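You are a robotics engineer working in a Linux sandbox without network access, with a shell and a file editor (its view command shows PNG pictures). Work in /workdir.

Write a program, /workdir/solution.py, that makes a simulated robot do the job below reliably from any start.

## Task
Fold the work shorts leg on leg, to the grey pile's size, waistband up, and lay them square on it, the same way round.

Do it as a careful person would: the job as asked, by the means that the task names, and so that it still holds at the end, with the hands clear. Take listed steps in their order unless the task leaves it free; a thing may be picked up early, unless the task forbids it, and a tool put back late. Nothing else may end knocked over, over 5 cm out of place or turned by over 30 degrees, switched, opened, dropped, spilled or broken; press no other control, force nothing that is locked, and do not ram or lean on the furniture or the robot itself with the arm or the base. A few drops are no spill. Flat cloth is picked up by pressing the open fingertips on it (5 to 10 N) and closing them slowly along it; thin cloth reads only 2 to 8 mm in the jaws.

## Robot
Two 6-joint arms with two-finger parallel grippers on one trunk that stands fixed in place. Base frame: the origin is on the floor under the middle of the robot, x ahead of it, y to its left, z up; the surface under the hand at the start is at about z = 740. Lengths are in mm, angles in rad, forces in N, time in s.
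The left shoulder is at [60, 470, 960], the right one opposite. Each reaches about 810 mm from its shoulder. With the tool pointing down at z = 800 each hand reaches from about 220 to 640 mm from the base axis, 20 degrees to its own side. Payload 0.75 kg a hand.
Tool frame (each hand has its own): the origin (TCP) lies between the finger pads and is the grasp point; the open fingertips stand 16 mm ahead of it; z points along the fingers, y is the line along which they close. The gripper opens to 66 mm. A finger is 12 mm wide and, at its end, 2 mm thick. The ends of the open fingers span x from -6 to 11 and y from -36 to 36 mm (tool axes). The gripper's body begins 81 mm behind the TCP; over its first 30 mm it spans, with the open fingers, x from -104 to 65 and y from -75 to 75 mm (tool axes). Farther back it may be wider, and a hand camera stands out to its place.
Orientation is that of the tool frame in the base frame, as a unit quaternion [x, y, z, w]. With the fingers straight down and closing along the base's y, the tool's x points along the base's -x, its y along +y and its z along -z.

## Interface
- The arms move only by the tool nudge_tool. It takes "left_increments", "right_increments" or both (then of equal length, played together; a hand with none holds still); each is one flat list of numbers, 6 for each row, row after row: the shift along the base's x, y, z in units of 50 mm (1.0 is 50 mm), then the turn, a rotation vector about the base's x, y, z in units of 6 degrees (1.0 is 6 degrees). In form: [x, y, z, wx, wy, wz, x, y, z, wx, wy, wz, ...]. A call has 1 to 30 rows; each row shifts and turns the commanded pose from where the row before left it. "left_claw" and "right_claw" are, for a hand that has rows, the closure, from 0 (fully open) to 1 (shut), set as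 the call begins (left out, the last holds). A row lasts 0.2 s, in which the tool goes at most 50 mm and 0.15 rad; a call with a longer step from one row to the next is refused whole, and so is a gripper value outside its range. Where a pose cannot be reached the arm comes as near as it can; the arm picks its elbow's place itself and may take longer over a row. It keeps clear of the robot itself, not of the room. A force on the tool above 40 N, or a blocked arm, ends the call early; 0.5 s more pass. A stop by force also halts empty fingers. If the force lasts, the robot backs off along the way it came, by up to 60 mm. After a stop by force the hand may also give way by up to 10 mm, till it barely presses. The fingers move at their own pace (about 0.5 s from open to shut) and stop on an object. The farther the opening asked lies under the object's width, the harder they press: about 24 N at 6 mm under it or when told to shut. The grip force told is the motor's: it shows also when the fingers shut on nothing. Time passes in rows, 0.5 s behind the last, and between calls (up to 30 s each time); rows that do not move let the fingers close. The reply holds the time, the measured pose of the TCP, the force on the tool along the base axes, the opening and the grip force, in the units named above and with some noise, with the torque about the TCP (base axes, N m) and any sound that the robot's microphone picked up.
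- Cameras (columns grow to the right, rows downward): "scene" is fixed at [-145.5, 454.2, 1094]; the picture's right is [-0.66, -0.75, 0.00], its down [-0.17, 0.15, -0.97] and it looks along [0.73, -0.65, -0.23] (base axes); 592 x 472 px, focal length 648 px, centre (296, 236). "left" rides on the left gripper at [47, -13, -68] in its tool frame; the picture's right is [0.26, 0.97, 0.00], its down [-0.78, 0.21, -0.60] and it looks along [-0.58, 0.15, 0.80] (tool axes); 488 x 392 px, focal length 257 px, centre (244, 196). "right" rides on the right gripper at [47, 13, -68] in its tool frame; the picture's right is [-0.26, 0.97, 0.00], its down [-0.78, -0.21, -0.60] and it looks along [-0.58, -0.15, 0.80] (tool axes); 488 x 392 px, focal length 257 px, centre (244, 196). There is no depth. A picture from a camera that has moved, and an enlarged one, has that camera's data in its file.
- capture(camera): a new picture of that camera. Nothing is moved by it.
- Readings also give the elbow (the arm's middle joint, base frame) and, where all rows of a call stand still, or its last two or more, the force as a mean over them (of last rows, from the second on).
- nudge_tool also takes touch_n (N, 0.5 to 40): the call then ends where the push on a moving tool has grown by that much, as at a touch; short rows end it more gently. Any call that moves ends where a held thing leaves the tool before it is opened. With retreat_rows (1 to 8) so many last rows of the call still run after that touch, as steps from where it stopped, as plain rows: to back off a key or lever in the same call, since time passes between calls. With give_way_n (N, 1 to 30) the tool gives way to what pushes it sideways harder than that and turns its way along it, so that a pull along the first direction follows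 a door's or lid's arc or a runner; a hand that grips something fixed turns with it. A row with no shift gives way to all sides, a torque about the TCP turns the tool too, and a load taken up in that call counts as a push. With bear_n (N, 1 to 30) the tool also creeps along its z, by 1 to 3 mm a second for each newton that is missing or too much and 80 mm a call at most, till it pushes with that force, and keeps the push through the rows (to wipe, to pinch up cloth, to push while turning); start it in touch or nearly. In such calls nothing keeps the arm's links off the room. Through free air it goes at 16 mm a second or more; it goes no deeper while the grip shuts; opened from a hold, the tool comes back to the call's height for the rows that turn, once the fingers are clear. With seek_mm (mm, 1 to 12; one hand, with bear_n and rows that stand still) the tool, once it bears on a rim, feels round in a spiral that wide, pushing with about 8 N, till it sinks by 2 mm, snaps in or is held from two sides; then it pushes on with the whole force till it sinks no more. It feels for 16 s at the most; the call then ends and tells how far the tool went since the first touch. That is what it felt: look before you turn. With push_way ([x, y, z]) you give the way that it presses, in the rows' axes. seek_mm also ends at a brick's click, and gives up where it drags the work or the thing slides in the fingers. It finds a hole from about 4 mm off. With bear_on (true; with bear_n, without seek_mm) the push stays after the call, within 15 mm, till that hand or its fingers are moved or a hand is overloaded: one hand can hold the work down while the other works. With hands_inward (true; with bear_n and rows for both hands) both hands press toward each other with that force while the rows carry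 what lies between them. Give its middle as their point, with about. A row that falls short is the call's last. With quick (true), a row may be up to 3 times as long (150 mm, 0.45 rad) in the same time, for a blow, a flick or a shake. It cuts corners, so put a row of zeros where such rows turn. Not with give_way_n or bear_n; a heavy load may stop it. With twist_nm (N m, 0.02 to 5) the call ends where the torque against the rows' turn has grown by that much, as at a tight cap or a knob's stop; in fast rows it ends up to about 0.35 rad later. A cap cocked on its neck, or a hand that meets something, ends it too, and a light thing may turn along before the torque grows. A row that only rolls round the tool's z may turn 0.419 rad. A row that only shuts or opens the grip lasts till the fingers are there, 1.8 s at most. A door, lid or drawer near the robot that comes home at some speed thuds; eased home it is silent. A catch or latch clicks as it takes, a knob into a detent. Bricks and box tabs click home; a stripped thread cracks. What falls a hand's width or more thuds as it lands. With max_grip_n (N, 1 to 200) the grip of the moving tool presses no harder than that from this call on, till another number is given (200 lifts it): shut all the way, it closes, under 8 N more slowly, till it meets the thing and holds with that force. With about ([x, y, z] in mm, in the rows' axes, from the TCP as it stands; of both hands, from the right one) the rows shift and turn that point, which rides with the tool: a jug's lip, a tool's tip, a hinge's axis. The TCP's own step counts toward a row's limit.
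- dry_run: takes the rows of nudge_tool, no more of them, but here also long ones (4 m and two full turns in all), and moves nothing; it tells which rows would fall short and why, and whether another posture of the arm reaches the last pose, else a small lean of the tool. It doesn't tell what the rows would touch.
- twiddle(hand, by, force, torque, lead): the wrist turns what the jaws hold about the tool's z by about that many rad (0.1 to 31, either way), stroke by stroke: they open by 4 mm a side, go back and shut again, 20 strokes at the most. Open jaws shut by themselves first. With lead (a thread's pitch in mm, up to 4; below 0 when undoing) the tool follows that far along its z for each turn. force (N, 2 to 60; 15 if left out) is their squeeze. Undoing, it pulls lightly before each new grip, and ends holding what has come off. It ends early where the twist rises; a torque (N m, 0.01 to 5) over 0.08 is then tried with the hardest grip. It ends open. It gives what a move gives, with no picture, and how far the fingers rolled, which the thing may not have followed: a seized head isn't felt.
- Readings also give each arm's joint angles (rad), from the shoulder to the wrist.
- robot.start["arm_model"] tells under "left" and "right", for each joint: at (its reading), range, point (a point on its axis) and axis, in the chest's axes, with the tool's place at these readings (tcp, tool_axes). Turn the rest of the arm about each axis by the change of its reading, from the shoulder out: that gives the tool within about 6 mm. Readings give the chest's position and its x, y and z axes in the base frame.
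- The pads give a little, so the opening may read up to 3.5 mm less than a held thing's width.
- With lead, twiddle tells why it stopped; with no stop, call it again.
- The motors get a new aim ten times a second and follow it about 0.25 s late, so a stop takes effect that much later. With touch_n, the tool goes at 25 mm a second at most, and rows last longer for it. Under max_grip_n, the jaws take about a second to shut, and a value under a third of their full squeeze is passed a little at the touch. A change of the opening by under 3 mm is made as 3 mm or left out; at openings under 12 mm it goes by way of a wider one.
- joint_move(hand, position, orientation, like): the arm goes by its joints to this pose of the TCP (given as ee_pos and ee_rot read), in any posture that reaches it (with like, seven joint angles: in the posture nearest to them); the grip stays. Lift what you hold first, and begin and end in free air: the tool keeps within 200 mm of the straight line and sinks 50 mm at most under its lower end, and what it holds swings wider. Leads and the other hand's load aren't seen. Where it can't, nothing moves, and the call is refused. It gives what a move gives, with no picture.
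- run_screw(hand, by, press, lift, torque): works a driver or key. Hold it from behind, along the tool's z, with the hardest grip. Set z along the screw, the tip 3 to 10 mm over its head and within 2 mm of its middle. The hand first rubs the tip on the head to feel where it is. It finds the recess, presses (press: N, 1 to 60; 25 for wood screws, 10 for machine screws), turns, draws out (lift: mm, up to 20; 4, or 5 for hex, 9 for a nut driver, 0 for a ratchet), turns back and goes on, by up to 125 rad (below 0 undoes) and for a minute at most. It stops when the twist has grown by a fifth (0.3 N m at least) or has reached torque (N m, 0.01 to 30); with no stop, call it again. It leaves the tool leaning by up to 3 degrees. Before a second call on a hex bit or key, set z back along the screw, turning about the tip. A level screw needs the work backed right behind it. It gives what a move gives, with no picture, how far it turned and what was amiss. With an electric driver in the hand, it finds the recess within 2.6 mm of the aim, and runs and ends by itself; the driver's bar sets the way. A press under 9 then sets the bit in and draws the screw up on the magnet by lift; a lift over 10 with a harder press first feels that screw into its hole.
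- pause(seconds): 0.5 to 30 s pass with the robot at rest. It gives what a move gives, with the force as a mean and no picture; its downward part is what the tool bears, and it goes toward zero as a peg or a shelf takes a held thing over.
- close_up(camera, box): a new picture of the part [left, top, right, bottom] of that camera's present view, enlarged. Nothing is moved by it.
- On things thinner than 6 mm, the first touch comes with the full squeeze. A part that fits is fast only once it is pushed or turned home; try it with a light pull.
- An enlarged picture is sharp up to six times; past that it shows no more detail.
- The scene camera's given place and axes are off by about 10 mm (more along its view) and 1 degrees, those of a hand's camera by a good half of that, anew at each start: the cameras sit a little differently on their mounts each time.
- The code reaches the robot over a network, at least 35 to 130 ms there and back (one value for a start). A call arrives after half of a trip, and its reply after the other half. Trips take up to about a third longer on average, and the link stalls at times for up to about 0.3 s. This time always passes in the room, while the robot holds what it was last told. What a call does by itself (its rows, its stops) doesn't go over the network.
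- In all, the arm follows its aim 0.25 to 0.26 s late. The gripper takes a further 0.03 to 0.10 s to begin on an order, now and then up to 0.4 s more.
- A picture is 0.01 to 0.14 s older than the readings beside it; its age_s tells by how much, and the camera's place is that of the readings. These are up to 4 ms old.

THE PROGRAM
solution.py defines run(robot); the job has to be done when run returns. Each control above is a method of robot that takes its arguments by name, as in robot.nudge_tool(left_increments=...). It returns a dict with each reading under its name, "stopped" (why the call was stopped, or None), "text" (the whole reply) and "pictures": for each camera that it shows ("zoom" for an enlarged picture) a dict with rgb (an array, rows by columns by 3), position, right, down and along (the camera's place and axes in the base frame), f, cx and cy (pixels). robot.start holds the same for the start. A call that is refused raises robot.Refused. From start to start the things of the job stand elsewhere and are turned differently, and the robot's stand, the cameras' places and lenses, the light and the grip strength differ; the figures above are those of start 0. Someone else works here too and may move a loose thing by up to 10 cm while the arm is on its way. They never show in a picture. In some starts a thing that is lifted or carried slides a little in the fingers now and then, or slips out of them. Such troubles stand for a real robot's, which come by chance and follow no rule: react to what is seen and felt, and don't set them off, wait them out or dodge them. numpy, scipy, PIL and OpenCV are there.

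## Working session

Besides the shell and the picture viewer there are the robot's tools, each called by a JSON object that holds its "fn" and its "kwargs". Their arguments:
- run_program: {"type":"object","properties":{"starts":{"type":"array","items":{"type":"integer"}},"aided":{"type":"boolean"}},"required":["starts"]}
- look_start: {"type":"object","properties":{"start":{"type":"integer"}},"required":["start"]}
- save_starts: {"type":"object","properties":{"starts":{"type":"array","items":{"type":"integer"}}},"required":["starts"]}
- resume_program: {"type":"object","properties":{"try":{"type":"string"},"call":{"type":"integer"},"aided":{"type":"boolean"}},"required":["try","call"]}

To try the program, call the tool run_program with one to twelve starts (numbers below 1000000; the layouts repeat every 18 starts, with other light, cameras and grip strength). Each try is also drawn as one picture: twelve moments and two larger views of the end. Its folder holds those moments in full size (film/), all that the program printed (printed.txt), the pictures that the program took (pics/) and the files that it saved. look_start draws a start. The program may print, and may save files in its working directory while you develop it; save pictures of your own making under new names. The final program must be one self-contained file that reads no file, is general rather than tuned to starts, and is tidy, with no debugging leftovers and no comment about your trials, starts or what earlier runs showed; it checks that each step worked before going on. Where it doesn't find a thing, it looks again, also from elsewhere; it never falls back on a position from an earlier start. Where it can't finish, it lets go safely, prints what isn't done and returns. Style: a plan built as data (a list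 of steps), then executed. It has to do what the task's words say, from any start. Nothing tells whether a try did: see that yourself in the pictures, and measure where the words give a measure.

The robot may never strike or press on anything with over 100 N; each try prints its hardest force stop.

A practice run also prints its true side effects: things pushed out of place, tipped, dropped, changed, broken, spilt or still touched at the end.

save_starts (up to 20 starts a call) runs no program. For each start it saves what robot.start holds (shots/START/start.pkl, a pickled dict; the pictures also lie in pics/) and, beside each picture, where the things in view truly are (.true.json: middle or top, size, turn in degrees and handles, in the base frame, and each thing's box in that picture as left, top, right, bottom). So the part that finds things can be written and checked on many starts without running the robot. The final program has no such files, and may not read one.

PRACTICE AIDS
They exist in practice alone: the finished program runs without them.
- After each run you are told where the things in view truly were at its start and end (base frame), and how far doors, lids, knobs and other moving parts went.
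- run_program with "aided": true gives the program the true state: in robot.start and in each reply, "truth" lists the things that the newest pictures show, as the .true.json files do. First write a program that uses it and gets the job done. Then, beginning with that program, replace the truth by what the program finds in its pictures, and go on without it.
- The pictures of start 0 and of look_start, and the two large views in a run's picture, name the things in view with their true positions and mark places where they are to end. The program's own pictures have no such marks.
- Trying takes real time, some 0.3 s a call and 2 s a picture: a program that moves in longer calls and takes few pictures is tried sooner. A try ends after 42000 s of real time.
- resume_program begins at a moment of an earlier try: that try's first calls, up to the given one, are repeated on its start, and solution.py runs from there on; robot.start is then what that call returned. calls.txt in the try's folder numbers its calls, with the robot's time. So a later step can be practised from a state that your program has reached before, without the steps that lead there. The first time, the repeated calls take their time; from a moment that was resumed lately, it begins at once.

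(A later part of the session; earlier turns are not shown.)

```bash
cd /workdir; ls runs | tail -15; python3 tmp/fin.py runs/047_*; grep -E "stopped|SHORT|UNPINCH|FAIL" runs/047_*/log.txt | cut -c1-220
```

```text
046_start122
046_start123
046_start125
047_start126
047_start127
047_start130
047_start131
047_start132
047_start133
047_start134
047_start135
047_start137
047_start138
047_start139
047_start142
047_start126 x -132 133 y -152 162 size 265 314 top 810 pile moved [[17.0, 8.0, 14.0], [18.0, -1.0, 17.0]] rear 255 [] [] 
047_start127 x -131 124 y -172 151 size 255 324 top 815 pile moved [[0.0, 7.0, 15.0], [3.0, -1.0, 16.0]] rear 212 [] [] 
047_start130 x -138 139 y -165 158 size 277 323 top 818 pile moved [[1.0, 17.0, 9.0], [0.0, 10.0, 10.0]] rear 340 [] [] 
runs/047_start131 incomplete ['FAIL the fold line is out of reach']
047_start132 x -128 133 y -156 167 size 261 323 top 811 pile moved [[44.0, -1.0, 3.0], [47.0, -13.0, 7.0]] rear 227 [] ['FAIL the pile is not back in its place'] FAIL put the pile back the pile is not back in its place
047_start133 x -136 123 y -156 156 size 258 312 top 813 pile moved [[9.0, -9.0, 8.0], [11.0, -15.0, 9.0]] rear 251 [] [] 
047_start134 x -136 139 y -143 159 size 275 301 top 805 pile moved [[28.0, 1.0, 5.0], [29.0, -7.0, 7.0]] rear 209 [] [] 
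047_start135 x -142 123 y -154 172 size 265 326 top 824 pile moved [[12.0, -1.0, 15.0], [13.0, -9.0, 17.0]] rear 214 [] [] 
047_start137 x -138 130 y -152 159 size 268 311 top 807 pile moved [[9.0, -11.0, 11.0], [10.0, -18.0, 13.0]] rear 199 [] [] 
047_start138 x -139 130 y -166 171 size 268 337 top 813 pile moved [[10.0, 4.0, 14.0], [12.0, -5.0, 15.0]] rear 217 [] [] 
runs/047_start139 incomplete ['FAIL the fold line is out of reach']
047_start142 x -142 168 y -112 198 size 310 310 top 824 pile moved [[25.0, 11.0, 9.0], [25.0, 4.0, 11.0]] rear 278 ['x+', 'y-', 'y+', 'len'] [] Not done: the shorts lie on the pile, but not square within its edges.
runs/047_start126/log.txt:   UNPINCH
runs/047_start131/log.txt:FAIL the fold line is out of reach
runs/047_start132/log.txt:#150 t=243 n left_claw=1,bear_n=18,max_grip_n=19 l [522.1 -77.7 748. ] F=[ 1. -1. 17.] w=9.6 g=19.0 r [ 613.4 -230.5  755.8] F=[-8. -2. 19.] w=7.0 g=23.9 roll=0.4 M=0.01 roll=0.8 M=-0.45  SHORT 
runs/047_start132/log.txt:FAIL the pile is not back in its place
runs/047_start133/log.txt:#78 t=120 n left_claw=0.6 l [535.  260.4 757.1] F=[ 1.  1. -1.] w=26.2 g=0.1 r [256.3 -40.3 754.5] F=[ 1.  3. -1.] w=26.2 g=0.1  SHORT left hand out of reach, approached as far as the arm can: r
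runs/047_start134/log.txt:#135 t=211 n left_claw=1,bear_n=18,max_grip_n=19 l [507.2 -87.6 749.1] F=[-1.  2. 19.] w=9.2 g=16.3 r [ 591.8 -239.7  750.6] F=[ 1.  0. 19.] w=7.3 g=19.6 roll=-0.8 M=0.00 roll=0.0 M=0.14  SHORT 
runs/047_start135/log.txt:   UNPINCH
runs/047_start135/log.txt:#168 t=246 n left_claw=1,bear_n=18,max_grip_n=19 l [509.3 -83.1 749.3] F=[ 2. -3. 18.] w=7.7 g=18.0 r [ 598.2 -225.6  747.3] F=[-5. -1. 19.] w=9.0 g=15.3 roll=0.4 M=-0.01 roll=-1.3 M=-0.05  SHOR
runs/047_start135/log.txt:#187 t=276 n left_claw=0.7 l [301.8 267.1 785.5] F=[-0. -2.  2.] w=19.8 g=1.2 r [303.4  75.6 796.3] F=[-0.  2.  1.] w=19.8 g=0.3  SHORT right hand out of reach, approached as far as the arm can:
runs/047_start137/log.txt:#126 t=194 n bear_n=2 l [372.3 319.8 743.2] F=[ 1. -1.  0.] w=66.1 g=0.1 roll=-0.5 M=0.00 stopped in row 19 (left hand): the force on the tool passed its limit at 40 N (the readings are from aft
runs/047_start139/log.txt:#82 t=121 n  l [695.5 136.2 959.6] F=[ 0. -2. -1.] w=4.7 g=32.4 r [ 519.8 -200.7 1023.7] F=[-1.  2. -3.] w=4.0 g=33.2 stopped in row 5 (left hand): the arm was blocked; the commanded pose is now
runs/047_start139/log.txt:#123 t=187 n bear_n=2 l [311.7 534.1 742.9] F=[-1.  0.  0.] w=65.9 g=0.1 roll=0.3 M=0.08 stopped in row 15 (left hand): the force on the tool passed its limit at 40 N (the readings are from afte
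runs/047_start139/log.txt:#124 t=188 n bear_n=2 l [315.  524.4 744.1] F=[-0.  0. -0.] w=65.9 g=0.1 roll=0.7 M=0.00 stopped in row 4 (left hand): the force on the tool passed its limit at 40 N (the readings are from after
runs/047_start139/log.txt:FAIL the fold line is out of reach
runs/047_start142/log.txt:#161 t=251 n left_claw=0.7 l [321.7 287.4 787.3] F=[ 0. -2.  2.] w=19.9 g=0.1 r [309.  112.4 794.7] F=[-0.  2.  0.] w=19.8 g=0.3  SHORT right hand out of reach, approached as far as the arm can:
```

```bash
cd /workdir; wc dev/sol.py; sed -n 1,420p dev/sol.py
```

```text
 1149  7092 59222 dev/sol.py
"""Folds the work shorts leg on leg and stacks them, waistband up, on the grey pile.

The shorts are lifted by their middle line, so that the legs hang back to back, and laid down on
their side. They are then lifted by the second fold line and draped on the pile. That takes both
hands, and only the left one reaches the pile, so the pile is slid to the middle of the bench for
it and slid back afterwards.

Lengths are in mm and angles in degrees, joint angles in rad. A pose is (fingertip middle,
rotation) in the base frame, corrected for the arm's own errors, which are measured first.
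"""
from collections import namedtuple
from contextlib import suppress
from itertools import product

import cv2
import numpy as np
from scipy.optimize import least_squares
from scipy.sparse.csgraph import connected_components
from scipy.spatial import cKDTree
from scipy.spatial.transform import Rotation

LEFT, RIGHT = "left", "right"
HANDS = (LEFT, RIGHT)
SIDE = {LEFT: -1, RIGHT: 1}
OTHER = {LEFT: RIGHT, RIGHT: LEFT}
SHOULDER = {LEFT: np.array([60.0, 470, 960]), RIGHT: np.array([60.0, -470, 960])}
REST = {LEFT: (330, 470, 1000), RIGHT: (330, -400, 1000)}
UPPER_ARM, FOREARM, WRIST_TO_TCP, ELBOW_OFFSET = 305.9, 300.0, 200.0, 0.1974
TIP, UP = np.array([0.0, 0, 16]), np.array([0.0, 0, 1])
PRESS_DOWN = {"push_way": [0, 0, -1]}

BENCH, CLOTH, PILE_EDGE, PILE_TOP = 740.0, 744.0, 762.0, 772.0
LENGTH = 480.0          # hem to waistband
WAIST = 394.0           # along the waistband of the open shorts
FOLDED_LENGTH = 262.0   # waistband to the second fold
RIDGE = 407.0           # between the two grips on the middle line
LEG_GAP = 62.0          # between the legs, where they are pinched
HALF_OPENING = 33.0
PILE_HALF_SIZE = (139.0, 158.5)

# Outlines, anticlockwise. The shorts' origin is the middle of the hem, with x toward the waistband.
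RIGHT_HALF = [(189, 0), (186, -7), (176, -13), (140, -20), (60, -29), (0, -35), (0, -317), (100, -306),
              (170, -297), (188, -286), (210, -283), (240, -278), (280, -269), (320, -256), (360, -240),
              (400, -221), (435, -201), (450, -198), (480, -197)]
OPEN_OUTLINE = RIGHT_HALF + [(x, -y) for x, y in RIGHT_HALF[:0:-1]]
HALVED_OUTLINE = RIGHT_HALF + [(480, 0)]
PILE_OUTLINE = [(136, 151), (-128, 151), (-131, 100), (-135, 0), (-138, -112), (-125, -127), (-100, -139),
                (-50, -147), (0, -150), (51, -151), (52, -138), (66, -135), (67, -56), (85, -44),
                (110, -38), (137, -36)]
FOLDED_OUTLINE = [(131, 153), (-139, 149), (-138, -133), (-50, -141), (50, -148), (72, -135), (72, -60), (95, -46),
                  (135, -38), (131, 50)]

# Where the open fingers may stand in the left camera's picture; the right one is its mirror image.
FINGER_ZONES = [[(0, 82), (165, 88), (186, 150), (76, 392), (0, 392)],
                [(330, 134), (488, 198), (488, 392), (330, 392), (294, 195)]]
# Calibration views: camera place, the spot looked at, and the bearing of the picture's lower edge.
SURVEY_VIEWS = {
    RIGHT: [((400, -60, 1150), (420, 0), 200), ((350, -250, 1050), (400, -150), 180),
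            ((450, -130, 1020), (430, -130), -90), ((250, -60, 1030), (430, 0), 10),
            ((420, -120, 1150), (420, -100), 90)],
    LEFT: [((400, 250, 1150), (400, 200), 180), ((350, 150, 1050), (400, 150), -90),
           ((250, 130, 1030), (430, 60), -10), ((450, 150, 1020), (430, 130), 90),
           ((400, 100, 1120), (420, 0), 150)],
}
# Expected size of an arm's errors: six joint zeros, camera turn, camera shift, focal length in percent.
ERROR_SIZE = np.array([2.0] * 6 + [0.6] * 3 + [6.0] * 3 + [1.0])
# How the pile is pushed, by the way along y: the slant at which it travels, the fingers' skew and lean to that,
# their distance from its middle, and their range along its edge.
Edge = namedtuple("Edge", "slant skew lean distance least most")
PUSHED_EDGE = {-1: Edge(-1, 0, 0, 162, -55, 45), 1: Edge(-10, 3, 20, 162, -35, 30)}
PLATFORM_CLEAR = 192.0  # the least x at which the pile stays off the robot's platform


class Unfinished(Exception):
    """A step did not work and cannot be put right."""


# ---------------------------------------------------------------- geometry

def unit(vector):
    return np.asarray(vector, float) / np.linalg.norm(vector)


def heading(angle):
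    return np.array([np.cos(np.radians(angle)), np.sin(np.radians(angle)), 0.0])


def bearing(vector):
    return np.degrees(np.arctan2(vector[1], vector[0]))


def wrapped(angle):
    return (angle + 180) % 360 - 180


def at_height(point, z):
    return np.array([point[0], point[1], z], float)


def level_distance(a, b):
    return np.hypot(a[0] - b[0], a[1] - b[1])


def turned(points, angle):
    """Plane points turned about the origin."""
    c, s, _ = heading(angle)
    return np.asarray(points, float) @ np.array([[c, s], [-s, c]])


class Frame:
    """A place and a turn on the bench."""

    def __init__(self, x, y, angle):
        self.origin, self.angle = np.array([x, y], float), angle
        self.ahead, self.left = heading(angle), heading(angle + 90)

    @classmethod
    def through(cls, local, point, angle):
        """The frame with this turn in which `point` has the coordinates `local`."""
        return cls(*(np.asarray(point)[:2] - turned(local, angle)), angle)

    def at(self, x, y, z=CLOTH):
        return at_height(self.to_base([x, y]), z)

    def to_base(self, points):
        return self.origin + turned(points, self.angle)

    def to_local(self, points):
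        return turned(np.asarray(points)[..., :2] - self.origin, -self.angle)


# ---------------------------------------------------------------- arm model

def leaned(rotation, lean, toward):
    """The rotation tipped so that the fingers point by `lean` toward a bearing."""
    return Rotation.from_rotvec(np.radians(lean) * heading(toward - 90)) * rotation


def fingers_down(yaw, lean=0):
    """Jaws level and closing across the bearing `yaw`, fingers pointing by `lean` along it."""
    return leaned(Rotation.from_euler("z", yaw, degrees=True) * Rotation.from_quat([0, 1, 0, 0]), lean, yaw)


def solve_joints(hand, tip, rotation):
    """The six joint angles for a pose, and the distance from the shoulder to the wrist."""
    tool = rotation.as_matrix()
    wrist = tip - (WRIST_TO_TCP + TIP[2]) * tool[:, 2] - SHOULDER[hand]
    stretch = np.linalg.norm(wrist)
    d = np.clip(stretch, 50, UPPER_ARM + FOREARM - 0.01)
    waist, rise = np.arctan2(wrist[1], wrist[0]), np.arcsin(wrist[2] / stretch)
    upper = rise + np.arccos((UPPER_ARM ** 2 + d * d - FOREARM ** 2) / (2 * UPPER_ARM * d))
    fore = rise - np.arccos((FOREARM ** 2 + d * d - UPPER_ARM ** 2) / (2 * FOREARM * d))
    shoulder = np.pi / 2 - upper - ELBOW_OFFSET
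    m = Rotation.from_euler("ZY", [waist, -fore]).as_matrix().T @ np.c_[tool[:, 2], tool[:, 1], -tool[:, 0]]
    return np.array([waist, shoulder, np.pi / 2 - fore - shoulder, np.arctan2(m[1, 0], -m[2, 0]),
                     np.arccos(np.clip(m[0, 0], -1, 1)), np.arctan2(m[0, 1], m[0, 2])]), stretch


def joint_axes(hand, q):
    """Direction and a point of each joint's axis."""
    waist = Rotation.from_euler("z", q[0])
    upper = np.pi / 2 - q[1] - ELBOW_OFFSET
    elbow = SHOULDER[hand] + UPPER_ARM * waist.apply([np.cos(upper), 0, np.sin(upper)])
    fore = waist * Rotation.from_euler("YX", [q[1] + q[2] - np.pi / 2, q[3]])
    across, along = waist.apply([0, 1, 0]), fore.apply([1, 0, 0])
    wrist = elbow + FOREARM * along
    directions = [(0, 0, 1), across, across, along, fore.apply([0, 1, 0]),
                  fore.apply([np.cos(q[4]), 0, -np.sin(q[4])])]
    return np.array(directions), np.array([SHOULDER[hand], SHOULDER[hand], elbow, wrist, wrist, wrist])


def joint_shift(axes, offsets):
    """The turn and shift that the tool undergoes when the joints move on by these angles."""
    turn, shift = np.eye(3), np.zeros(3)
    steps = Rotation.from_rotvec(axes[0] * np.radians(offsets)[:, None]).as_matrix()
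    for step, point in zip(steps[::-1], axes[1][::-1]):
        turn, shift = step @ turn, step @ (shift - point) + point
    return turn, shift


def read_joints(hand, reply):
    j, side = reply[hand + "_joint angles"], SIDE[hand]
    return np.array([side * j[0], j[1], j[3], side * j[4], j[5], side * j[6]])


def reachable(hand, tip, rotation, stretch_limit=582):
    q, stretch = solve_joints(hand, tip, rotation)
    return (stretch < stretch_limit and -1.7 < q[1] < 1.17 and 0.1 < q[2] < 2.95
            and abs(q[3]) < 2.9 and 0.2 < q[4] < 2.08 and abs(q[5]) < 2.95)


def hands_gap(one, other):
    """Roughly the room between two grippers at these poses."""
    balls = np.array([[0, 0, -20, 40], [-50, 0, -112, 70], [25, 0, -100, 75], [0, 0, -200, 50]])
    first, second = (tip + rotation.apply(balls[:, :3]) for tip, rotation in (one, other))
    return (np.linalg.norm(first[:, None] - second, axis=2) - balls[:, 3] - balls[:, 3:]).min()


def stretched(hand, tip, rotation):
    """The pose, leaned away from the shoulder no more than is needed to reach it."""
    tip = np.asarray(tip, float)
    for lean in range(0, 80, 2):
        candidate = leaned(rotation, lean, bearing(tip - SHOULDER[hand]))
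        q, stretch = solve_joints(hand, tip, candidate)
        if stretch < 584 and q[4] < 2.05:
            break
    return tip, candidate


def level_grip(hand, point, yaw, leans=range(0, 50, 2), skews=(0,)):
    """The rotation with level jaws that reaches a point on the bench, as near the first lean and skew as can be."""
    options = sorted(product(leans, skews), key=lambda o: abs(o[0] - leans[0]) + 0.7 * abs(o[1]))
    for lean, skew in options:
        if reachable(hand, at_height(point, BENCH), fingers_down(yaw + skew, lean), 586):
            return fingers_down(yaw + skew, lean)
    return None


def carrying(hand, tip, yaw, least_lean, least_roll):
    """A pose for holding the fold line across the bearing `yaw`, leaned along that line as little as can be."""
    options = sorted(product(range(int(least_lean), 70, 2), np.arange(least_roll, 40, 2)), key=lambda o: o[0] + 0.3 * o[1])
    for lean, roll in options:
        rotation = leaned(fingers_down(yaw + 90 * SIDE[hand], lean), roll, yaw)
        if solve_joints(hand, tip, rotation)[1] < 584:
            return tip, rotation
    return None


def camera_mount(hand):
    """The camera's place from the fingertips, and its right, down and along, in tool axes."""
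    side = SIDE[hand]
    along = unit([-0.577, -0.15 * side, 0.802])
    down = unit(np.cross(along, [-0.26 * side, 0.966, 0]))
    return np.array([47, 13 * side, -68]) - TIP, np.c_[np.cross(down, along), down, along]


def camera_pose(hand, place, spot, spin):
    """The pose from which the camera at `place` looks at a spot on the bench."""
    offset, mount = camera_mount(hand)
    along = unit(at_height(spot, CLOTH) - place)
    right = unit(np.cross(heading(spin), along))
    rotation = Rotation.from_matrix(np.c_[right, np.cross(along, right), along] @ mount.T)
    return np.asarray(place) - rotation.apply(offset), rotation


# ---------------------------------------------------------------- pictures

def finger_mask(hand):
    mask = cv2.fillPoly(np.zeros((392, 488), "u1"), [np.array(zone) for zone in FINGER_ZONES], 1) > 0
    return mask if hand == LEFT else mask[:, ::-1]


def hues(rgb):
    """Red and blue relative to green, and the brightness, all as logarithms."""
    red, green, blue = np.log(cv2.GaussianBlur(rgb.astype("f4"), (0, 0), 1.0) + 2).transpose(2, 0, 1)
    return np.array([red - green, blue - green, green])


def wood_tint(views):
    """The wood's hue in one camera, as the redder of the commonest pair of hues that differ like wood and shorts."""
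    red, blue, light = np.hstack([view.hues[:, ~finger_mask(view.hand)] for view in views])
    lit = light > np.percentile(light, 25)
    counts = cv2.GaussianBlur(np.histogram2d(red[lit], blue[lit], 240, [(-1.2, 1.2)] * 2)[0], (0, 0), 2)
    pairs = counts * np.roll(counts, (19, -7), (0, 1))
    return np.array(np.unravel_index(pairs.argmax(), pairs.shape)) / 100 - 1.2


def colour_masks(hand, hue, tint):
    """Wood, green cloth and grey cloth, told apart by their hue relative to the wood's."""
    red, blue, light = hue[0] - tint[0], hue[1] - tint[1], hue[2]
    tan = (red > -0.08) & (red < 0.25) & (abs(blue) < 0.2) & (light > np.percentile(light, 55))
    if tan.sum() < 300:
        wood = 0, 0, np.percentile(light, 95)
    else:
        tan &= red > np.percentile(red[tan], 85) - 0.07
        wood = [np.median(channel[tan]) for channel in (red, blue, light)]
    red, blue, light = red - wood[0], blue - wood[1], light - wood[2]
    zones = finger_mask(hand)
    fingers = cv2.dilate((zones & ((light < -1.15) | (blue > 0.23))).astype("u1"), np.ones((5, 5), "u1")) > 0
    masks = {"wood": (red > -0.11) & (red < 0.2) & (blue < 0.2) & (light > -2.2) & ~fingers,
             "green": ((red <= -0.11) & (red > -0.45) & (blue < 0.23) & (blue + red < 0.03)
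                       & (light > -2.3) & ~fingers),
             "grey": (red < -0.08) & (red > -0.42) & (blue > 0.25) & (light > -1.6) & ~zones}
    return {name: cv2.morphologyEx(mask.astype("u1"), cv2.MORPH_OPEN, np.ones((3, 3), "u1"))
            for name, mask in masks.items()}


def border_pixels(inside, outside):
    """Pixels where one mask borders on another, with their outward normals."""
    _, labels, stats, _ = cv2.connectedComponentsWithStats(inside)
    inside = inside * (stats[:, 4] > 400)[labels].astype("u1")
    rows, columns = np.nonzero(inside > cv2.erode(inside, cv2.getStructuringElement(cv2.MORPH_CROSS, (3, 3))))
    smooth = cv2.GaussianBlur(inside.astype("f4"), (0, 0), 2.5)
    normals = -np.c_[cv2.Sobel(smooth, -1, 1, 0)[rows, columns], cv2.Sobel(smooth, -1, 0, 1)[rows, columns]]
    normals /= np.linalg.norm(normals, axis=1, keepdims=True) + 1e-9
    pixels, keep = np.c_[columns, rows].astype(float), np.ones(len(rows), bool)
    for mask, step in ((outside, 3), (outside, 6), (inside, -3), (inside, -6)):
        probes = np.rint(pixels + normals * step).astype(int) + 6
        keep &= np.pad(mask, 6)[probes[:, 1], probes[:, 0]] > 0
    return (pixels + 0.5 + 0.45 * normals)[keep], normals[keep]


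def fingertip_pixels(views):
    """The corner of each fingertip, from the dark shape that stays put in all of a hand's pictures."""
    mirror = views[0].hand == RIGHT
    light = np.max([cv2.GaussianBlur(view.rgb[..., 1].astype("f4"), (0, 0), 0.8) for view in views], 0)
    light = light[:, ::-1] if mirror else light
    dark = light < (np.median(light[200:300, 20:80]) + np.median(light[60:180, 200:290])) / 2
    labels = cv2.connectedComponents(cv2.morphologyEx(dark.astype("u1"), cv2.MORPH_OPEN, np.ones((3, 3), "u1")))[1]
    corners = []
    for (left, top, right, bottom), way in (((90, 60, 220, 230), (0.7, -0.7)), ((280, 100, 400, 260), (-0.25, -0.97))):
        window = labels[top:bottom, left:right]
        rows, columns = np.nonzero(window == np.bincount(window[window > 0], minlength=1).argmax())
        pixels = np.c_[columns + left, rows + top] + 0.5
        reach = pixels @ way
        corners.append(pixels[reach > reach.max() - 1].mean(0) + 2 * np.array(way))
    return np.array([(488 - u if mirror else u, v) for u, v in corners])


class View:
    """A picture of a hand's camera, with the arm's readings at that moment."""

    def __init__(self, hand, picture, reply):
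        self.hand, self.rgb, self.focal = hand, picture["rgb"], picture["f"]
        self.centre = np.array([picture["cx"], picture["cy"]])
        self.place = np.array(picture["position"], float)
        self.axes = np.c_[picture["right"], picture["down"], picture["along"]]
        self.tool = Rotation.from_quat(reply[hand + "_ee_rot"]).as_matrix()
        self.joints = joint_axes(hand, read_joints(hand, reply))
        self.hues = hues(self.rgb)

    def border(self, shape, tint):
        masks = colour_masks(self.hand, self.hues, tint)
        return border_pixels(masks[shape.colour], sum(masks[name] for name in shape.ground))

    def on_plane(self, pixels, z, errors):
        """Where the pixels lie in a level plane, given the arm's errors."""
        turn, shift = joint_shift(self.joints, errors[:6])
        place = turn @ (self.place + self.tool @ errors[9:12]) + shift
        axes = turn @ Rotation.from_rotvec(self.tool @ np.radians(errors[6:9])).as_matrix() @ self.axes
        rays = np.c_[(pixels - self.centre) * (1 + errors[12] / 100) / self.focal, np.ones(len(pixels))] @ axes.T
        return place[:2] + rays[:, :2] * ((z - place[2]) / np.minimum(rays[:, 2:], -0.05))

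    def edge(self, border, z, errors):
        """A border as points and outward normals in a level plane."""
        pixels, normals = border
        points = self.on_plane(pixels, z, errors)
        tangents = self.on_plane(pixels + normals[:, ::-1] * [1, -1], z, errors) - points
        return points, turned(tangents / np.linalg.norm(tangents, axis=1, keepdims=True), -90)

    def fingertip_misfit(self, corners, errors):
        """How far the fingertips show from where the camera's errors would put them, in pixels."""
        offset, mount = camera_mount(self.hand)
        tips = np.array([[5.5, -HALF_OPENING * SIDE[self.hand] * s, 0] for s in (-1, 1)])
        rays = (tips - offset - errors[9:12]) @ Rotation.from_rotvec(np.radians(errors[6:9])).as_matrix() @ mount
        return (self.centre + self.focal * rays[:, :2] / rays[:, 2:] / (1 + errors[12] / 100) - corners).ravel()


class Shape:
    """A known outline that can be fitted to edges seen on the bench."""

    def __init__(self, corners, colour, z, ground=("wood",)):
        self.colour, self.z, self.ground = colour, z, ground
        corners = np.array(corners, float)
        points, normals = [], []
        for a, b in zip(corners, np.roll(corners, -1, 0)):
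            count = max(1, round(np.linalg.norm(b - a) / 2))
            points += list(np.linspace(a, b, count, endpoint=False))
            normals += [turned(unit(b - a), -90)] * count
        self.points, self.normals = np.array(points), np.array(normals)
        self.tree = cKDTree(np.c_[self.points, 25 * self.normals])

    def match(self, frame, points, normals, gate):
        """For each edge point the outline point that it belongs to, and whether it lies within the gate."""
        local, facing = frame.to_local(points), turned(normals, -frame.angle)
        index = self.tree.query(np.c_[local, 25 * facing])[1]
        near = np.linalg.norm(local - self.points[index], axis=1) < gate
        return index, near & ((facing * self.normals[index]).sum(1) > 0.7)

    def gaps(self, frame, points, index):
        return ((frame.to_local(points) - self.points[index]) * self.normals[index]).sum(1)

    def search(self, points, normals, angles):
        """A rough frame: each pair of like-facing edge and outline points votes for a place."""
        thin = max(1, len(points) // 250)
        points, normals, best = points[::thin], normals[::thin], (-1, None)
        for angle in angles:
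            seen, known = np.nonzero(normals @ turned(self.normals[::3], angle).T > 0.96)
            places = points[seen] - turned(self.points[::3], angle)[known]
            votes, xs, ys = np.histogram2d(*places.T, bins=(np.arange(0, 900, 8), np.arange(-600, 900, 8)))
            votes = cv2.GaussianBlur(votes, (0, 0), 0.8)
            i, j = np.unravel_index(votes.argmax(), votes.shape)
            if votes[i, j] > best[0]:
                best = votes[i, j], Frame(xs[i] + 4, ys[j] + 4, angle)
        return best[1]

    def fit(self, points, normals, angles):
        """The best frame, and the share of the outline that the edges bear out."""
        if len(points) < 60:
            return None, 0.0
        frame = self.search(points, normals, angles)
        for gate in (35, 25, 18, 14):
            index, near = self.match(frame, points, normals, gate)
            if near.sum() < 40:
                return None, 0.0
            frame = Frame(*least_squares(lambda x: self.gaps(Frame(*x), points[near], index[near]),
                                         [*frame.origin, frame.angle], loss="soft_l1", f_scale=2).x)
        seen = cKDTree(frame.to_local(points[near])).query(self.points)[0] < 14
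        pinned = np.linalg.eigvalsh(self.normals[seen].T @ self.normals[seen])[0] > 25
        return frame, seen.mean() * pinned


OPEN_SHORTS = Shape(OPEN_OUTLINE, "green", CLOTH)
HALVED_SHORTS = Shape(HALVED_OUTLINE, "green", CLOTH + 2)
PILE = Shape(PILE_OUTLINE, "grey", PILE_EDGE)
FOLDED_SHORTS = Shape(FOLDED_OUTLINE, "green", PILE_TOP + 16, ("wood", "grey"))


def calibrate(views, tints):
    """Both arms' errors and the open shorts' frame that best explain all the views, and how well each agrees."""
```

```bash
cd /workdir; sed -n 420,790p dev/sol.py
```

```text
    """Both arms' errors and the open shorts' frame that best explain all the views, and how well each agrees."""
    borders = [tuple(part[::3] for part in view.border(OPEN_SHORTS, tints[view.hand])) for view in views]
    own = {hand: [view for view in views if view.hand == hand] for hand in HANDS}
    tips = {hand: fingertip_pixels(own[hand]) for hand in HANDS}

    def unpack(x):
        return {LEFT: x[:13], RIGHT: x[13:26]}, Frame(*x[26:])

    def misfit(x, matches):
        errors, frame = unpack(x)
        parts = [OPEN_SHORTS.gaps(frame, view.on_plane(pixels[near], CLOTH, errors[view.hand]), index[near]) / 5
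                 for view, (pixels, _), (index, near) in zip(views, borders, matches)]
        parts += [own[hand][0].fingertip_misfit(tips[hand], errors[hand]) / 4 for hand in HANDS]
        return np.concatenate(parts + [errors[hand] / ERROR_SIZE for hand in HANDS])

    edges = [view.edge(border, CLOTH, np.zeros(13)) for view, border in zip(views, borders)]
    frames = [OPEN_SHORTS.fit(*edge, range(-24, 25, 3))[0] for edge in edges]
    if any(frame is None for frame in frames):
        return None, None, [0.0]
    x = np.r_[np.zeros(26), np.median([[*frame.origin, frame.angle] for frame in frames], 0)]
    for gate in (20, 20, 12, 8):
        matches = [OPEN_SHORTS.match(frame, *edge, gate) for frame, edge in zip(frames, edges)]
        x = least_squares(misfit, x, loss="soft_l1", args=(matches,), max_nfev=12).x
        errors, frame = unpack(x)
        edges = [view.edge(border, CLOTH, errors[view.hand]) for view, border in zip(views, borders)]
        frames = [frame] * len(views)
    return errors, frame, [OPEN_SHORTS.match(frame, *edge, 8)[1].mean() for edge in edges]


def edge_place(frame, edges, axis, sign, span, expected):
    """Where, along an axis of the frame, the edge facing that way lies within a span of the other axis; else None."""
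    local, facing = frame.to_local(edges[0]), turned(edges[1], -frame.angle)
    chosen = (facing[:, axis] * sign > 0.7) & (abs(local[:, axis] - expected) < 45)
    chosen &= (local[:, 1 - axis] > span[0]) & (local[:, 1 - axis] < span[1])
    return np.median(local[chosen, axis]) if chosen.sum() > 8 else None


def waistband_middle(points, normals, hem):
    """The frame at the middle of the waistband's edge, pointing away from the lifted hem; None if unclear."""
    far = points[np.linalg.norm(points - hem[:2], axis=1) > 150]
    if len(far) < 100:
        return None
    frame = Frame(*hem[:2], bearing(far.mean(0) - hem[:2]))
    for _ in range(2):
        local, facing = frame.to_local(points), turned(normals, -frame.angle)
        band = local[(facing[:, 0] > 0.45) & (local[:, 0] > 100) & (local[:, 0] < 520) & (abs(local[:, 1]) < 260)]
        if len(band) < 80:
            return None
        labels = connected_components(np.linalg.norm(band[:, None] - band, axis=2) < 10)[1]
        band = band[labels == np.bincount(labels).argmax()]
        band = band[np.argsort(band[:, 1])]
        if len(band) < 80:
            return None
        line = frame.to_base([band[0], *(part.mean(0) for part in np.array_split(band, 20)), band[-1]])
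        run = np.r_[0, np.cumsum(np.linalg.norm(np.diff(line, axis=0), axis=1))]
        right, middle, left = np.transpose([np.interp(run[-1] / 2 + np.array([-90, 0, 90]), run, axis) for axis in line.T])
        frame = Frame(*hem[:2], bearing(left - right) - 90)
    return Frame(*middle, frame.angle) if abs(run[-1] - WAIST) < 30 else None


# ---------------------------------------------------------------- moving and looking

class Arms:
    """Moves the hands and takes pictures, allowing for the arms' errors."""

    def __init__(self, robot):
        self.robot, self.reply = robot, robot.start
        self.errors, self.tints = {hand: np.zeros(13) for hand in HANDS}, {}

    def read_pose(self, hand):
        rotation = Rotation.from_quat(self.reply[hand + "_ee_rot"])
        return np.array(self.reply[hand + "_ee_pos"], float), rotation

    def pose(self, hand):
        tcp, rotation = self.read_pose(hand)
        turn, shift = joint_shift(joint_axes(hand, read_joints(hand, self.reply)), self.errors[hand][:6])
        return turn @ (tcp + rotation.apply(TIP)) + shift, Rotation.from_matrix(turn) * rotation

    def tip(self, hand):
        return self.pose(hand)[0]

    def width(self, hand):
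        return self.reply[hand + "_width"]

    def pressing(self, hand):
        return self.reply[hand + "_wrist_force"][2] > 9

    def as_read(self, hand, tip, rotation):
        """The TCP and rotation that the arm reads when it truly has this pose."""
        axes = joint_axes(hand, solve_joints(hand, tip, rotation)[0])
        turn, shift = joint_shift(axes, -self.errors[hand][:6])
        return turn @ (tip - rotation.apply(TIP)) + shift, Rotation.from_matrix(turn) * rotation

    def play(self, rows, claw=None, **options):
        """Plays the rows of each hand; False if they were cut short."""
        for first in range(0, len(next(iter(rows.values()))), 30):
            call = {hand + "_increments": np.ravel(rows[hand][first:first + 30]).tolist() for hand in rows}
            if claw is not None:
                call.update({hand + "_claw": claw for hand in rows})
            self.reply = self.robot.nudge_tool(**call, **options)
            if self.reply["stopped"] or "out of reach" in self.reply["text"]:
                return False
        return True

    def hold(self, hands, count, **options):
        return self.play({hand: np.zeros((count, 6)) for hand in hands}, **options)

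    def move(self, stations, step=40, wait=0, **options):
        """Moves the hands together through stations, each of which gives a pose for every moving hand."""
        now = {hand: self.read_pose(hand) for hand in stations[0]}
        rows = {hand: [] for hand in now}
        for station in stations:
            goal = {hand: self.as_read(hand, *station[hand]) for hand in now}
            legs = {hand: (goal[hand][0] - now[hand][0], (goal[hand][1] * now[hand][1].inv()).as_rotvec())
                    for hand in now}
            count = 1 + int(max(max(np.linalg.norm(shift) / step, np.linalg.norm(turn) / 0.12)
                                for shift, turn in legs.values()))
            for hand, (shift, turn) in legs.items():
                rows[hand] += [np.r_[shift / 50, np.degrees(turn) / 6] / count] * count
            now = goal
        return self.play({hand: rows[hand] + [np.zeros(6)] * wait for hand in rows}, **options)

    def follow(self, stations, step):
        """Moves through stations; if that is cut short, goes on with those that are still ahead."""
        if not self.move(stations, step):
            gaps = [sum(np.linalg.norm(pose[0] - self.tip(hand)) for hand, pose in station.items()) for station in stations]
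            self.move(stations[np.argmin(gaps) + 1:] or stations[-1:], step)

    def settle(self, station, tolerance=3.0):
        """Works off the sag and friction that keep the hands from their poses."""
        for _ in range(4):
            off = {hand: pose for hand, pose in station.items()
                   if np.linalg.norm(pose[0] - self.tip(hand)) > tolerance
                   or np.degrees((pose[1] * self.pose(hand)[1].inv()).magnitude()) > 0.4 * tolerance}
            if not off or any(map(self.pressing, off)) or not self.move([off], step=20):
                return

    def swing(self, hand, tip, rotation):
        """Takes an empty hand to a pose by its joints."""
        tcp, read = self.as_read(hand, np.asarray(tip, float), rotation)
        q, side = solve_joints(hand, tcp + read.apply(TIP), read)[0], SIDE[hand]
        like = [side * q[0], q[1], 0, q[2], side * q[3], q[4], side * q[5]]
        self.reply = self.robot.joint_move(hand=hand, position=tcp.tolist(), orientation=read.as_quat().tolist(),
                                           like=[float(angle) for angle in like])

    def rest(self, hand):
        if self.tip(hand)[2] < 840:
            self.lift([hand], 100)
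        self.swing(hand, REST[hand], fingers_down(0))

    def snap(self, hand):
        reply = self.robot.capture(camera=hand)
        return View(hand, reply["pictures"][hand], {**self.reply, **reply})

    def edges(self, hand, shape):
        """The edges of the shape's colour in a new picture, as points and normals at the shape's height."""
        view = self.snap(hand)
        return view.edge(view.border(shape, self.tints[hand]), shape.z, self.errors[hand])

    def clutter(self, hand):
        """Bench points that a new picture shows covered by something other than the shorts."""
        view = self.snap(hand)
        masks = colour_masks(hand, view.hues, self.tints[hand])
        other = (masks["wood"] + masks["green"] + finger_mask(hand) == 0).astype("u1")
        rows, columns = np.nonzero(cv2.morphologyEx(other, cv2.MORPH_OPEN, np.ones((7, 7), "u1"))[::3, ::3])
        return view.on_plane(3 * np.c_[columns, rows] + 0.5, BENCH, self.errors[hand])

    def aim(self, hand, points, height=1140, elsewhere=False):
        """Takes the camera where the most of these bench points show past the fingers."""
        middle = (points.min(0) + points.max(0)) / 2
        offset, mount = camera_mount(hand)
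        hidden, joints, here = finger_mask(hand), read_joints(hand, self.reply), self.tip(hand)
        toward, other = bearing(SHOULDER[hand][:2] - middle), self.pose(OTHER[hand])
        options = []
        places = [(0, 0), (60, 0), (120, 0), (200, 0), (130, -40), (130, 40), (220, -35), (220, 35)]
        for (back, aside), drop, spin in product(places, (0, 50), range(-180, 180, 15)):
            place = at_height(middle, height - drop) + back * heading(toward + aside)
            tip, rotation = camera_pose(hand, place, middle, spin)
            if not reachable(hand, tip, rotation) or tip[0] < 260 or hands_gap((tip, rotation), other) < 40:
                continue
            if elsewhere and np.linalg.norm(tip - here) < 50:
                continue
            rays = (np.c_[points, np.full(len(points), CLOTH)] - tip - rotation.apply(offset)) @ rotation.as_matrix() @ mount
            u, v = (np.array([244, 196]) + 257 * rays[:, :2] / rays[:, 2:]).T.astype(int)
            shown = (abs(u - 244) < 225) & (abs(v - 196) < 178) & ~hidden[v.clip(0, 391), u.clip(0, 487)]
            cost = 0.0007 * back + 0.012 * abs(solve_joints(hand, tip, rotation)[0] - joints).sum() - shown.mean()
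            options.append((cost, tip, rotation))
        for _, tip, rotation in sorted(options, key=lambda option: option[0])[:12]:
            with suppress(self.robot.Refused):
                return self.swing(hand, tip, rotation)
        raise Unfinished("the camera cannot be brought over the work")

    def locate(self, hand, shape, guess, views=2, spread=24):
        """Finds a shape near a guessed frame. Returns its frame and the edges seen."""
        points, normals, unseen = np.zeros((0, 2)), np.zeros((0, 2)), np.ones(len(shape.points), bool)
        for count in range(1, views + 3):
            outline = guess.to_base(shape.points)
            self.aim(hand, np.r_[outline[::20], outline[unseen][::2]], elsewhere=count > 1)
            seen = self.edges(hand, shape)
            points, normals = np.r_[points, seen[0]], np.r_[normals, seen[1]]
            frame, share = shape.fit(points, normals, guess.angle + np.arange(-spread, spread + 1, 3))
            if share > 0.8 or share > 0.45 and count >= views:
                return frame, (points, normals)
            if share > 0.25:
                guess = frame
            if len(points):
                unseen = cKDTree(points).query(guess.to_base(shape.points))[0] > 15
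        raise Unfinished(f"the {shape.colour} shorts cannot be made out")

    def still_there(self, hand, shape, frame):
        """False if a new picture shows that the shape no longer lies at its frame."""
        points, normals = self.edges(hand, shape)
        close = np.linalg.norm(points - self.tip(hand)[:2], axis=1) < 250
        return close.sum() < 100 or shape.match(frame, points[close], normals[close], 22)[1].mean() > 0.3

    def lower(self, station, sight=None, claw=0.0):
        """Brings the hands to just over their poses; False if they do not get there or the thing in sight has moved."""
        near = {hand: (tip + 12 * UP, rotation) for hand, (tip, rotation) in station.items()}
        try:
            for hand, (tip, rotation) in near.items():
                self.swing(hand, *stretched(hand, tip + 95 * UP, rotation))
        except self.robot.Refused:
            return False
        if sight and not self.still_there(next(iter(station)), *sight):
            return False
        self.move([{hand: stretched(hand, tip + [0, 0, 35], rotation) for hand, (tip, rotation) in near.items()}],
                  claw=claw)
        self.move([near], step=20)
        self.settle(near)
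        return all(self.tip(hand)[2] < near[hand][0][2] + 6 for hand in near)

    def tipping(self, hand):
        """The moment that a load on one finger alone puts on the tool."""
        axis = np.cross(self.pose(hand)[1].apply([0, 1, 0]), UP)
        return axis * (axis @ self.reply[hand + "_moment"])

    def pinch(self, hands, force):
        """Presses the fingertips on the cloth, rolls the hands so that both fingers bear, and closes them slowly."""
        unloaded = {hand: self.tipping(hand) for hand in hands}
        self.hold(hands, 13, bear_n=force, **PRESS_DOWN)
        share = {hand: (self.tipping(hand) - unloaded[hand]) / (force * HALF_OPENING / 1000) for hand in hands}
        if any(np.linalg.norm(share[hand]) > 0.4 for hand in hands):
            self.play({hand: np.outer([1, 1, 0, 0], np.r_[0, 0, 0, share[hand].clip(-1, 1) / 6]) for hand in hands},
                      bear_n=force, **PRESS_DOWN)
        self.hold(hands, 4, bear_n=force, claw=1, max_grip_n=19, **PRESS_DOWN)
        self.tighten(hands)

    def unpinch(self, station, force):
        """Sets the hands down where they pinched and opens them along the cloth, which spreads it again."""
        self.move([{hand: (tip + 6 * UP, rotation) for hand, (tip, rotation) in station.items()}], step=15)
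        self.hold(station, 9, bear_n=force / 2, **PRESS_DOWN)
        self.hold(station, 5, bear_n=force / 2, claw=0, **PRESS_DOWN)
        self.lift(station, 60)

    def pick_up(self, hands):
        self.lift(hands, 45)
        self.tighten(hands)

    def tighten(self, hands):
        """Shuts the jaws anew, since their force fades as the cloth between them gives."""
        for limit in (18, 200):
            self.hold(hands, 1, claw=1, max_grip_n=limit)

    def shift(self, ways, step=20, **options):
        """Moves each hand through offsets from where it stands."""
        poses = {hand: self.pose(hand) for hand in ways}
        self.move([{hand: stretched(hand, poses[hand][0] + offset, poses[hand][1]) for hand, offset in zip(ways, offsets)}
                   for offsets in zip(*ways.values())], step=step, **options)

    def lift(self, hands, height):
        """Raises the hands; after pressing, the first move is partly spent on easing the press."""
        goal = {hand: stretched(hand, self.tip(hand) + [0, 0, height], self.pose(hand)[1]) for hand in hands}
        self.move([goal], step=20)
        if any(self.tip(hand)[2] < goal[hand][0][2] - 0.4 * height for hand in hands):
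            self.move([goal], step=20)

    def slide(self, hand, paths, force, away=0):
        """Presses the open fingertips down, draws them along paths of poses and lifts them off."""
        self.hold([hand], 9, bear_n=force, **PRESS_DOWN)
        start = self.tip(hand)
        for path in paths:
            stations = [{hand: (at_height(tip, start[2]), rotation)} for tip, rotation in path]
            for _ in range(5):
                self.move(stations, step=12, wait=2, bear_n=force, **PRESS_DOWN)
                stations, lag = stations[-1:], at_height(path[-1][0] - self.tip(hand), 0)
                if np.linalg.norm(lag) < 7:
                    break
        slid, back = self.tip(hand) - start, -lag.clip(-25, 25) + away
        self.shift({hand: [back + [0, 0, 2 * force], back + [0, 0, 2 * force + 110]]}, step=25)
        return slid


def push_path(start, goal, count=8):
    """The frames of the pushed edge along which the pile, sliding square to it, gets from start to goal.

    Each comes with the offset along that edge at which the push has to act to turn the pile as needed.
    """
    chord = goal.origin - start.origin
    sign = int(np.sign(chord[1]))
    slant = PUSHED_EDGE[sign].slant
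    first, last = (heading(frame.angle + slant + 90)[:2] * sign * np.linalg.norm(chord) for frame in (start, goal))
    square, cube = 3 * chord - 2 * first - last, first + last - 2 * chord
    frames, offsets = [], []
    for s in np.linspace(0, 1, count + 1):
        speed, bend = first + 2 * square * s + 3 * cube * s * s, 2 * square + 6 * cube * s
        frames.append(Frame(*(start.origin + first * s + square * s * s + cube * s ** 3), bearing(speed * sign) - 90))
        offsets.append(sign * (speed[0] * bend[1] - speed[1] * bend[0]) / np.linalg.norm(speed) ** 3 * 140 ** 2)
    return frames, np.array(offsets)


def best_goal(pile, goals):
    """Of frames that each come with a cost, the one for which that and the strain of the push are least."""
    def cost(goal):
        strain = abs(push_path(pile, goal[0])[1]).max()
        return goal[1] + 0.5 * strain + max(0, strain - 40)
    return min(goals, key=cost)[0]


def berths(angle):
    """Places where the right hand can load the pile, each with a cost that grows with its turn from `angle`."""
    places = []
    for turn, shift in product(range(-18, 11, 2), range(-12, 25, 4)):
        x = Frame.through((-108, -87), (294 + shift, 0), turn).origin[0]
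        ahead, aside = turned((140, -87), turn) + [x, 0] - SHOULDER[RIGHT][:2]
        y = np.sqrt(720 ** 2 - ahead ** 2) - aside
        if y > 132:
            places.append((Frame(x, y, turn), 1.5 * abs(shift) + abs(turn - angle)))
    return places


def rearmost(pile):
    return pile.to_base(np.multiply(PILE_HALF_SIZE, [(-1, -1), (-1, 1)]))[:, 0].min()


def clearance(shorts, pile):
    """How far the pile stays from the halved shorts' seam."""
    return shorts.to_local(pile.to_base(PILE.points))[:, 1].min()


# ---------------------------------------------------------------- the job

HEM_FORCE, NECK_FORCE, FOLD_FORCE, TOW_FORCE = 18, 16, 18, 9
# The least openings that tell of both plies in the jaws.
HEM_BITE, NECK_BITE, FOLD_BITE = 2.8, 3.1, 4.8
LAY_ANGLE, PARK_ANGLE, OVERSHOOT = 42.0, 29.0, 24.0
# The hands' ways in laying leg on leg: distance still to go, and height over the bench.
SIDE_LAY = {RIGHT: [(338, 308), (328, 258), (245, 212), (115, 125), (24, 40), (0, 14)],
            LEFT: [(235, 250), (225, 205), (158, 163), (81, 91), (18, 34), (0, 14)]}
SEAM_DEPTH, EDGE_DEPTHS = 36.0, (40.0, 48.0, 56.0)
LAY_ROLL, LAY_HEIGHT = 18.0, 18.0
PICK_LEAN = 38
SEAM_AT, WAIST_AT, FOLD_SLANT = 150.0, 133.0, 3.0
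LAY_PATH = [(215, 20, 38), (152, 42, 44), (136, 4, 20), (80, 0, 5), (25, 0, 0)]


class Job:
    """The steps of the job, and what has been found out so far."""

    def __init__(self, robot):
        self.arms = Arms(robot)
        self.shorts = self.pile = self.home = self.berth = self.junction = self.fold = None
        self.grips, self.skews = {}, {}
        self.top, self.seat = PILE, Frame(0, 0, 0)      # what shows of the pile, and the pile's frame in that one's

    def survey(self):
        """Looks at the open shorts from many sides, which gives their place and the arms' errors."""
        arms = self.arms
        for _ in range(3):
            views = []
            arms.rest(LEFT)
            for hand in (RIGHT, LEFT):
```

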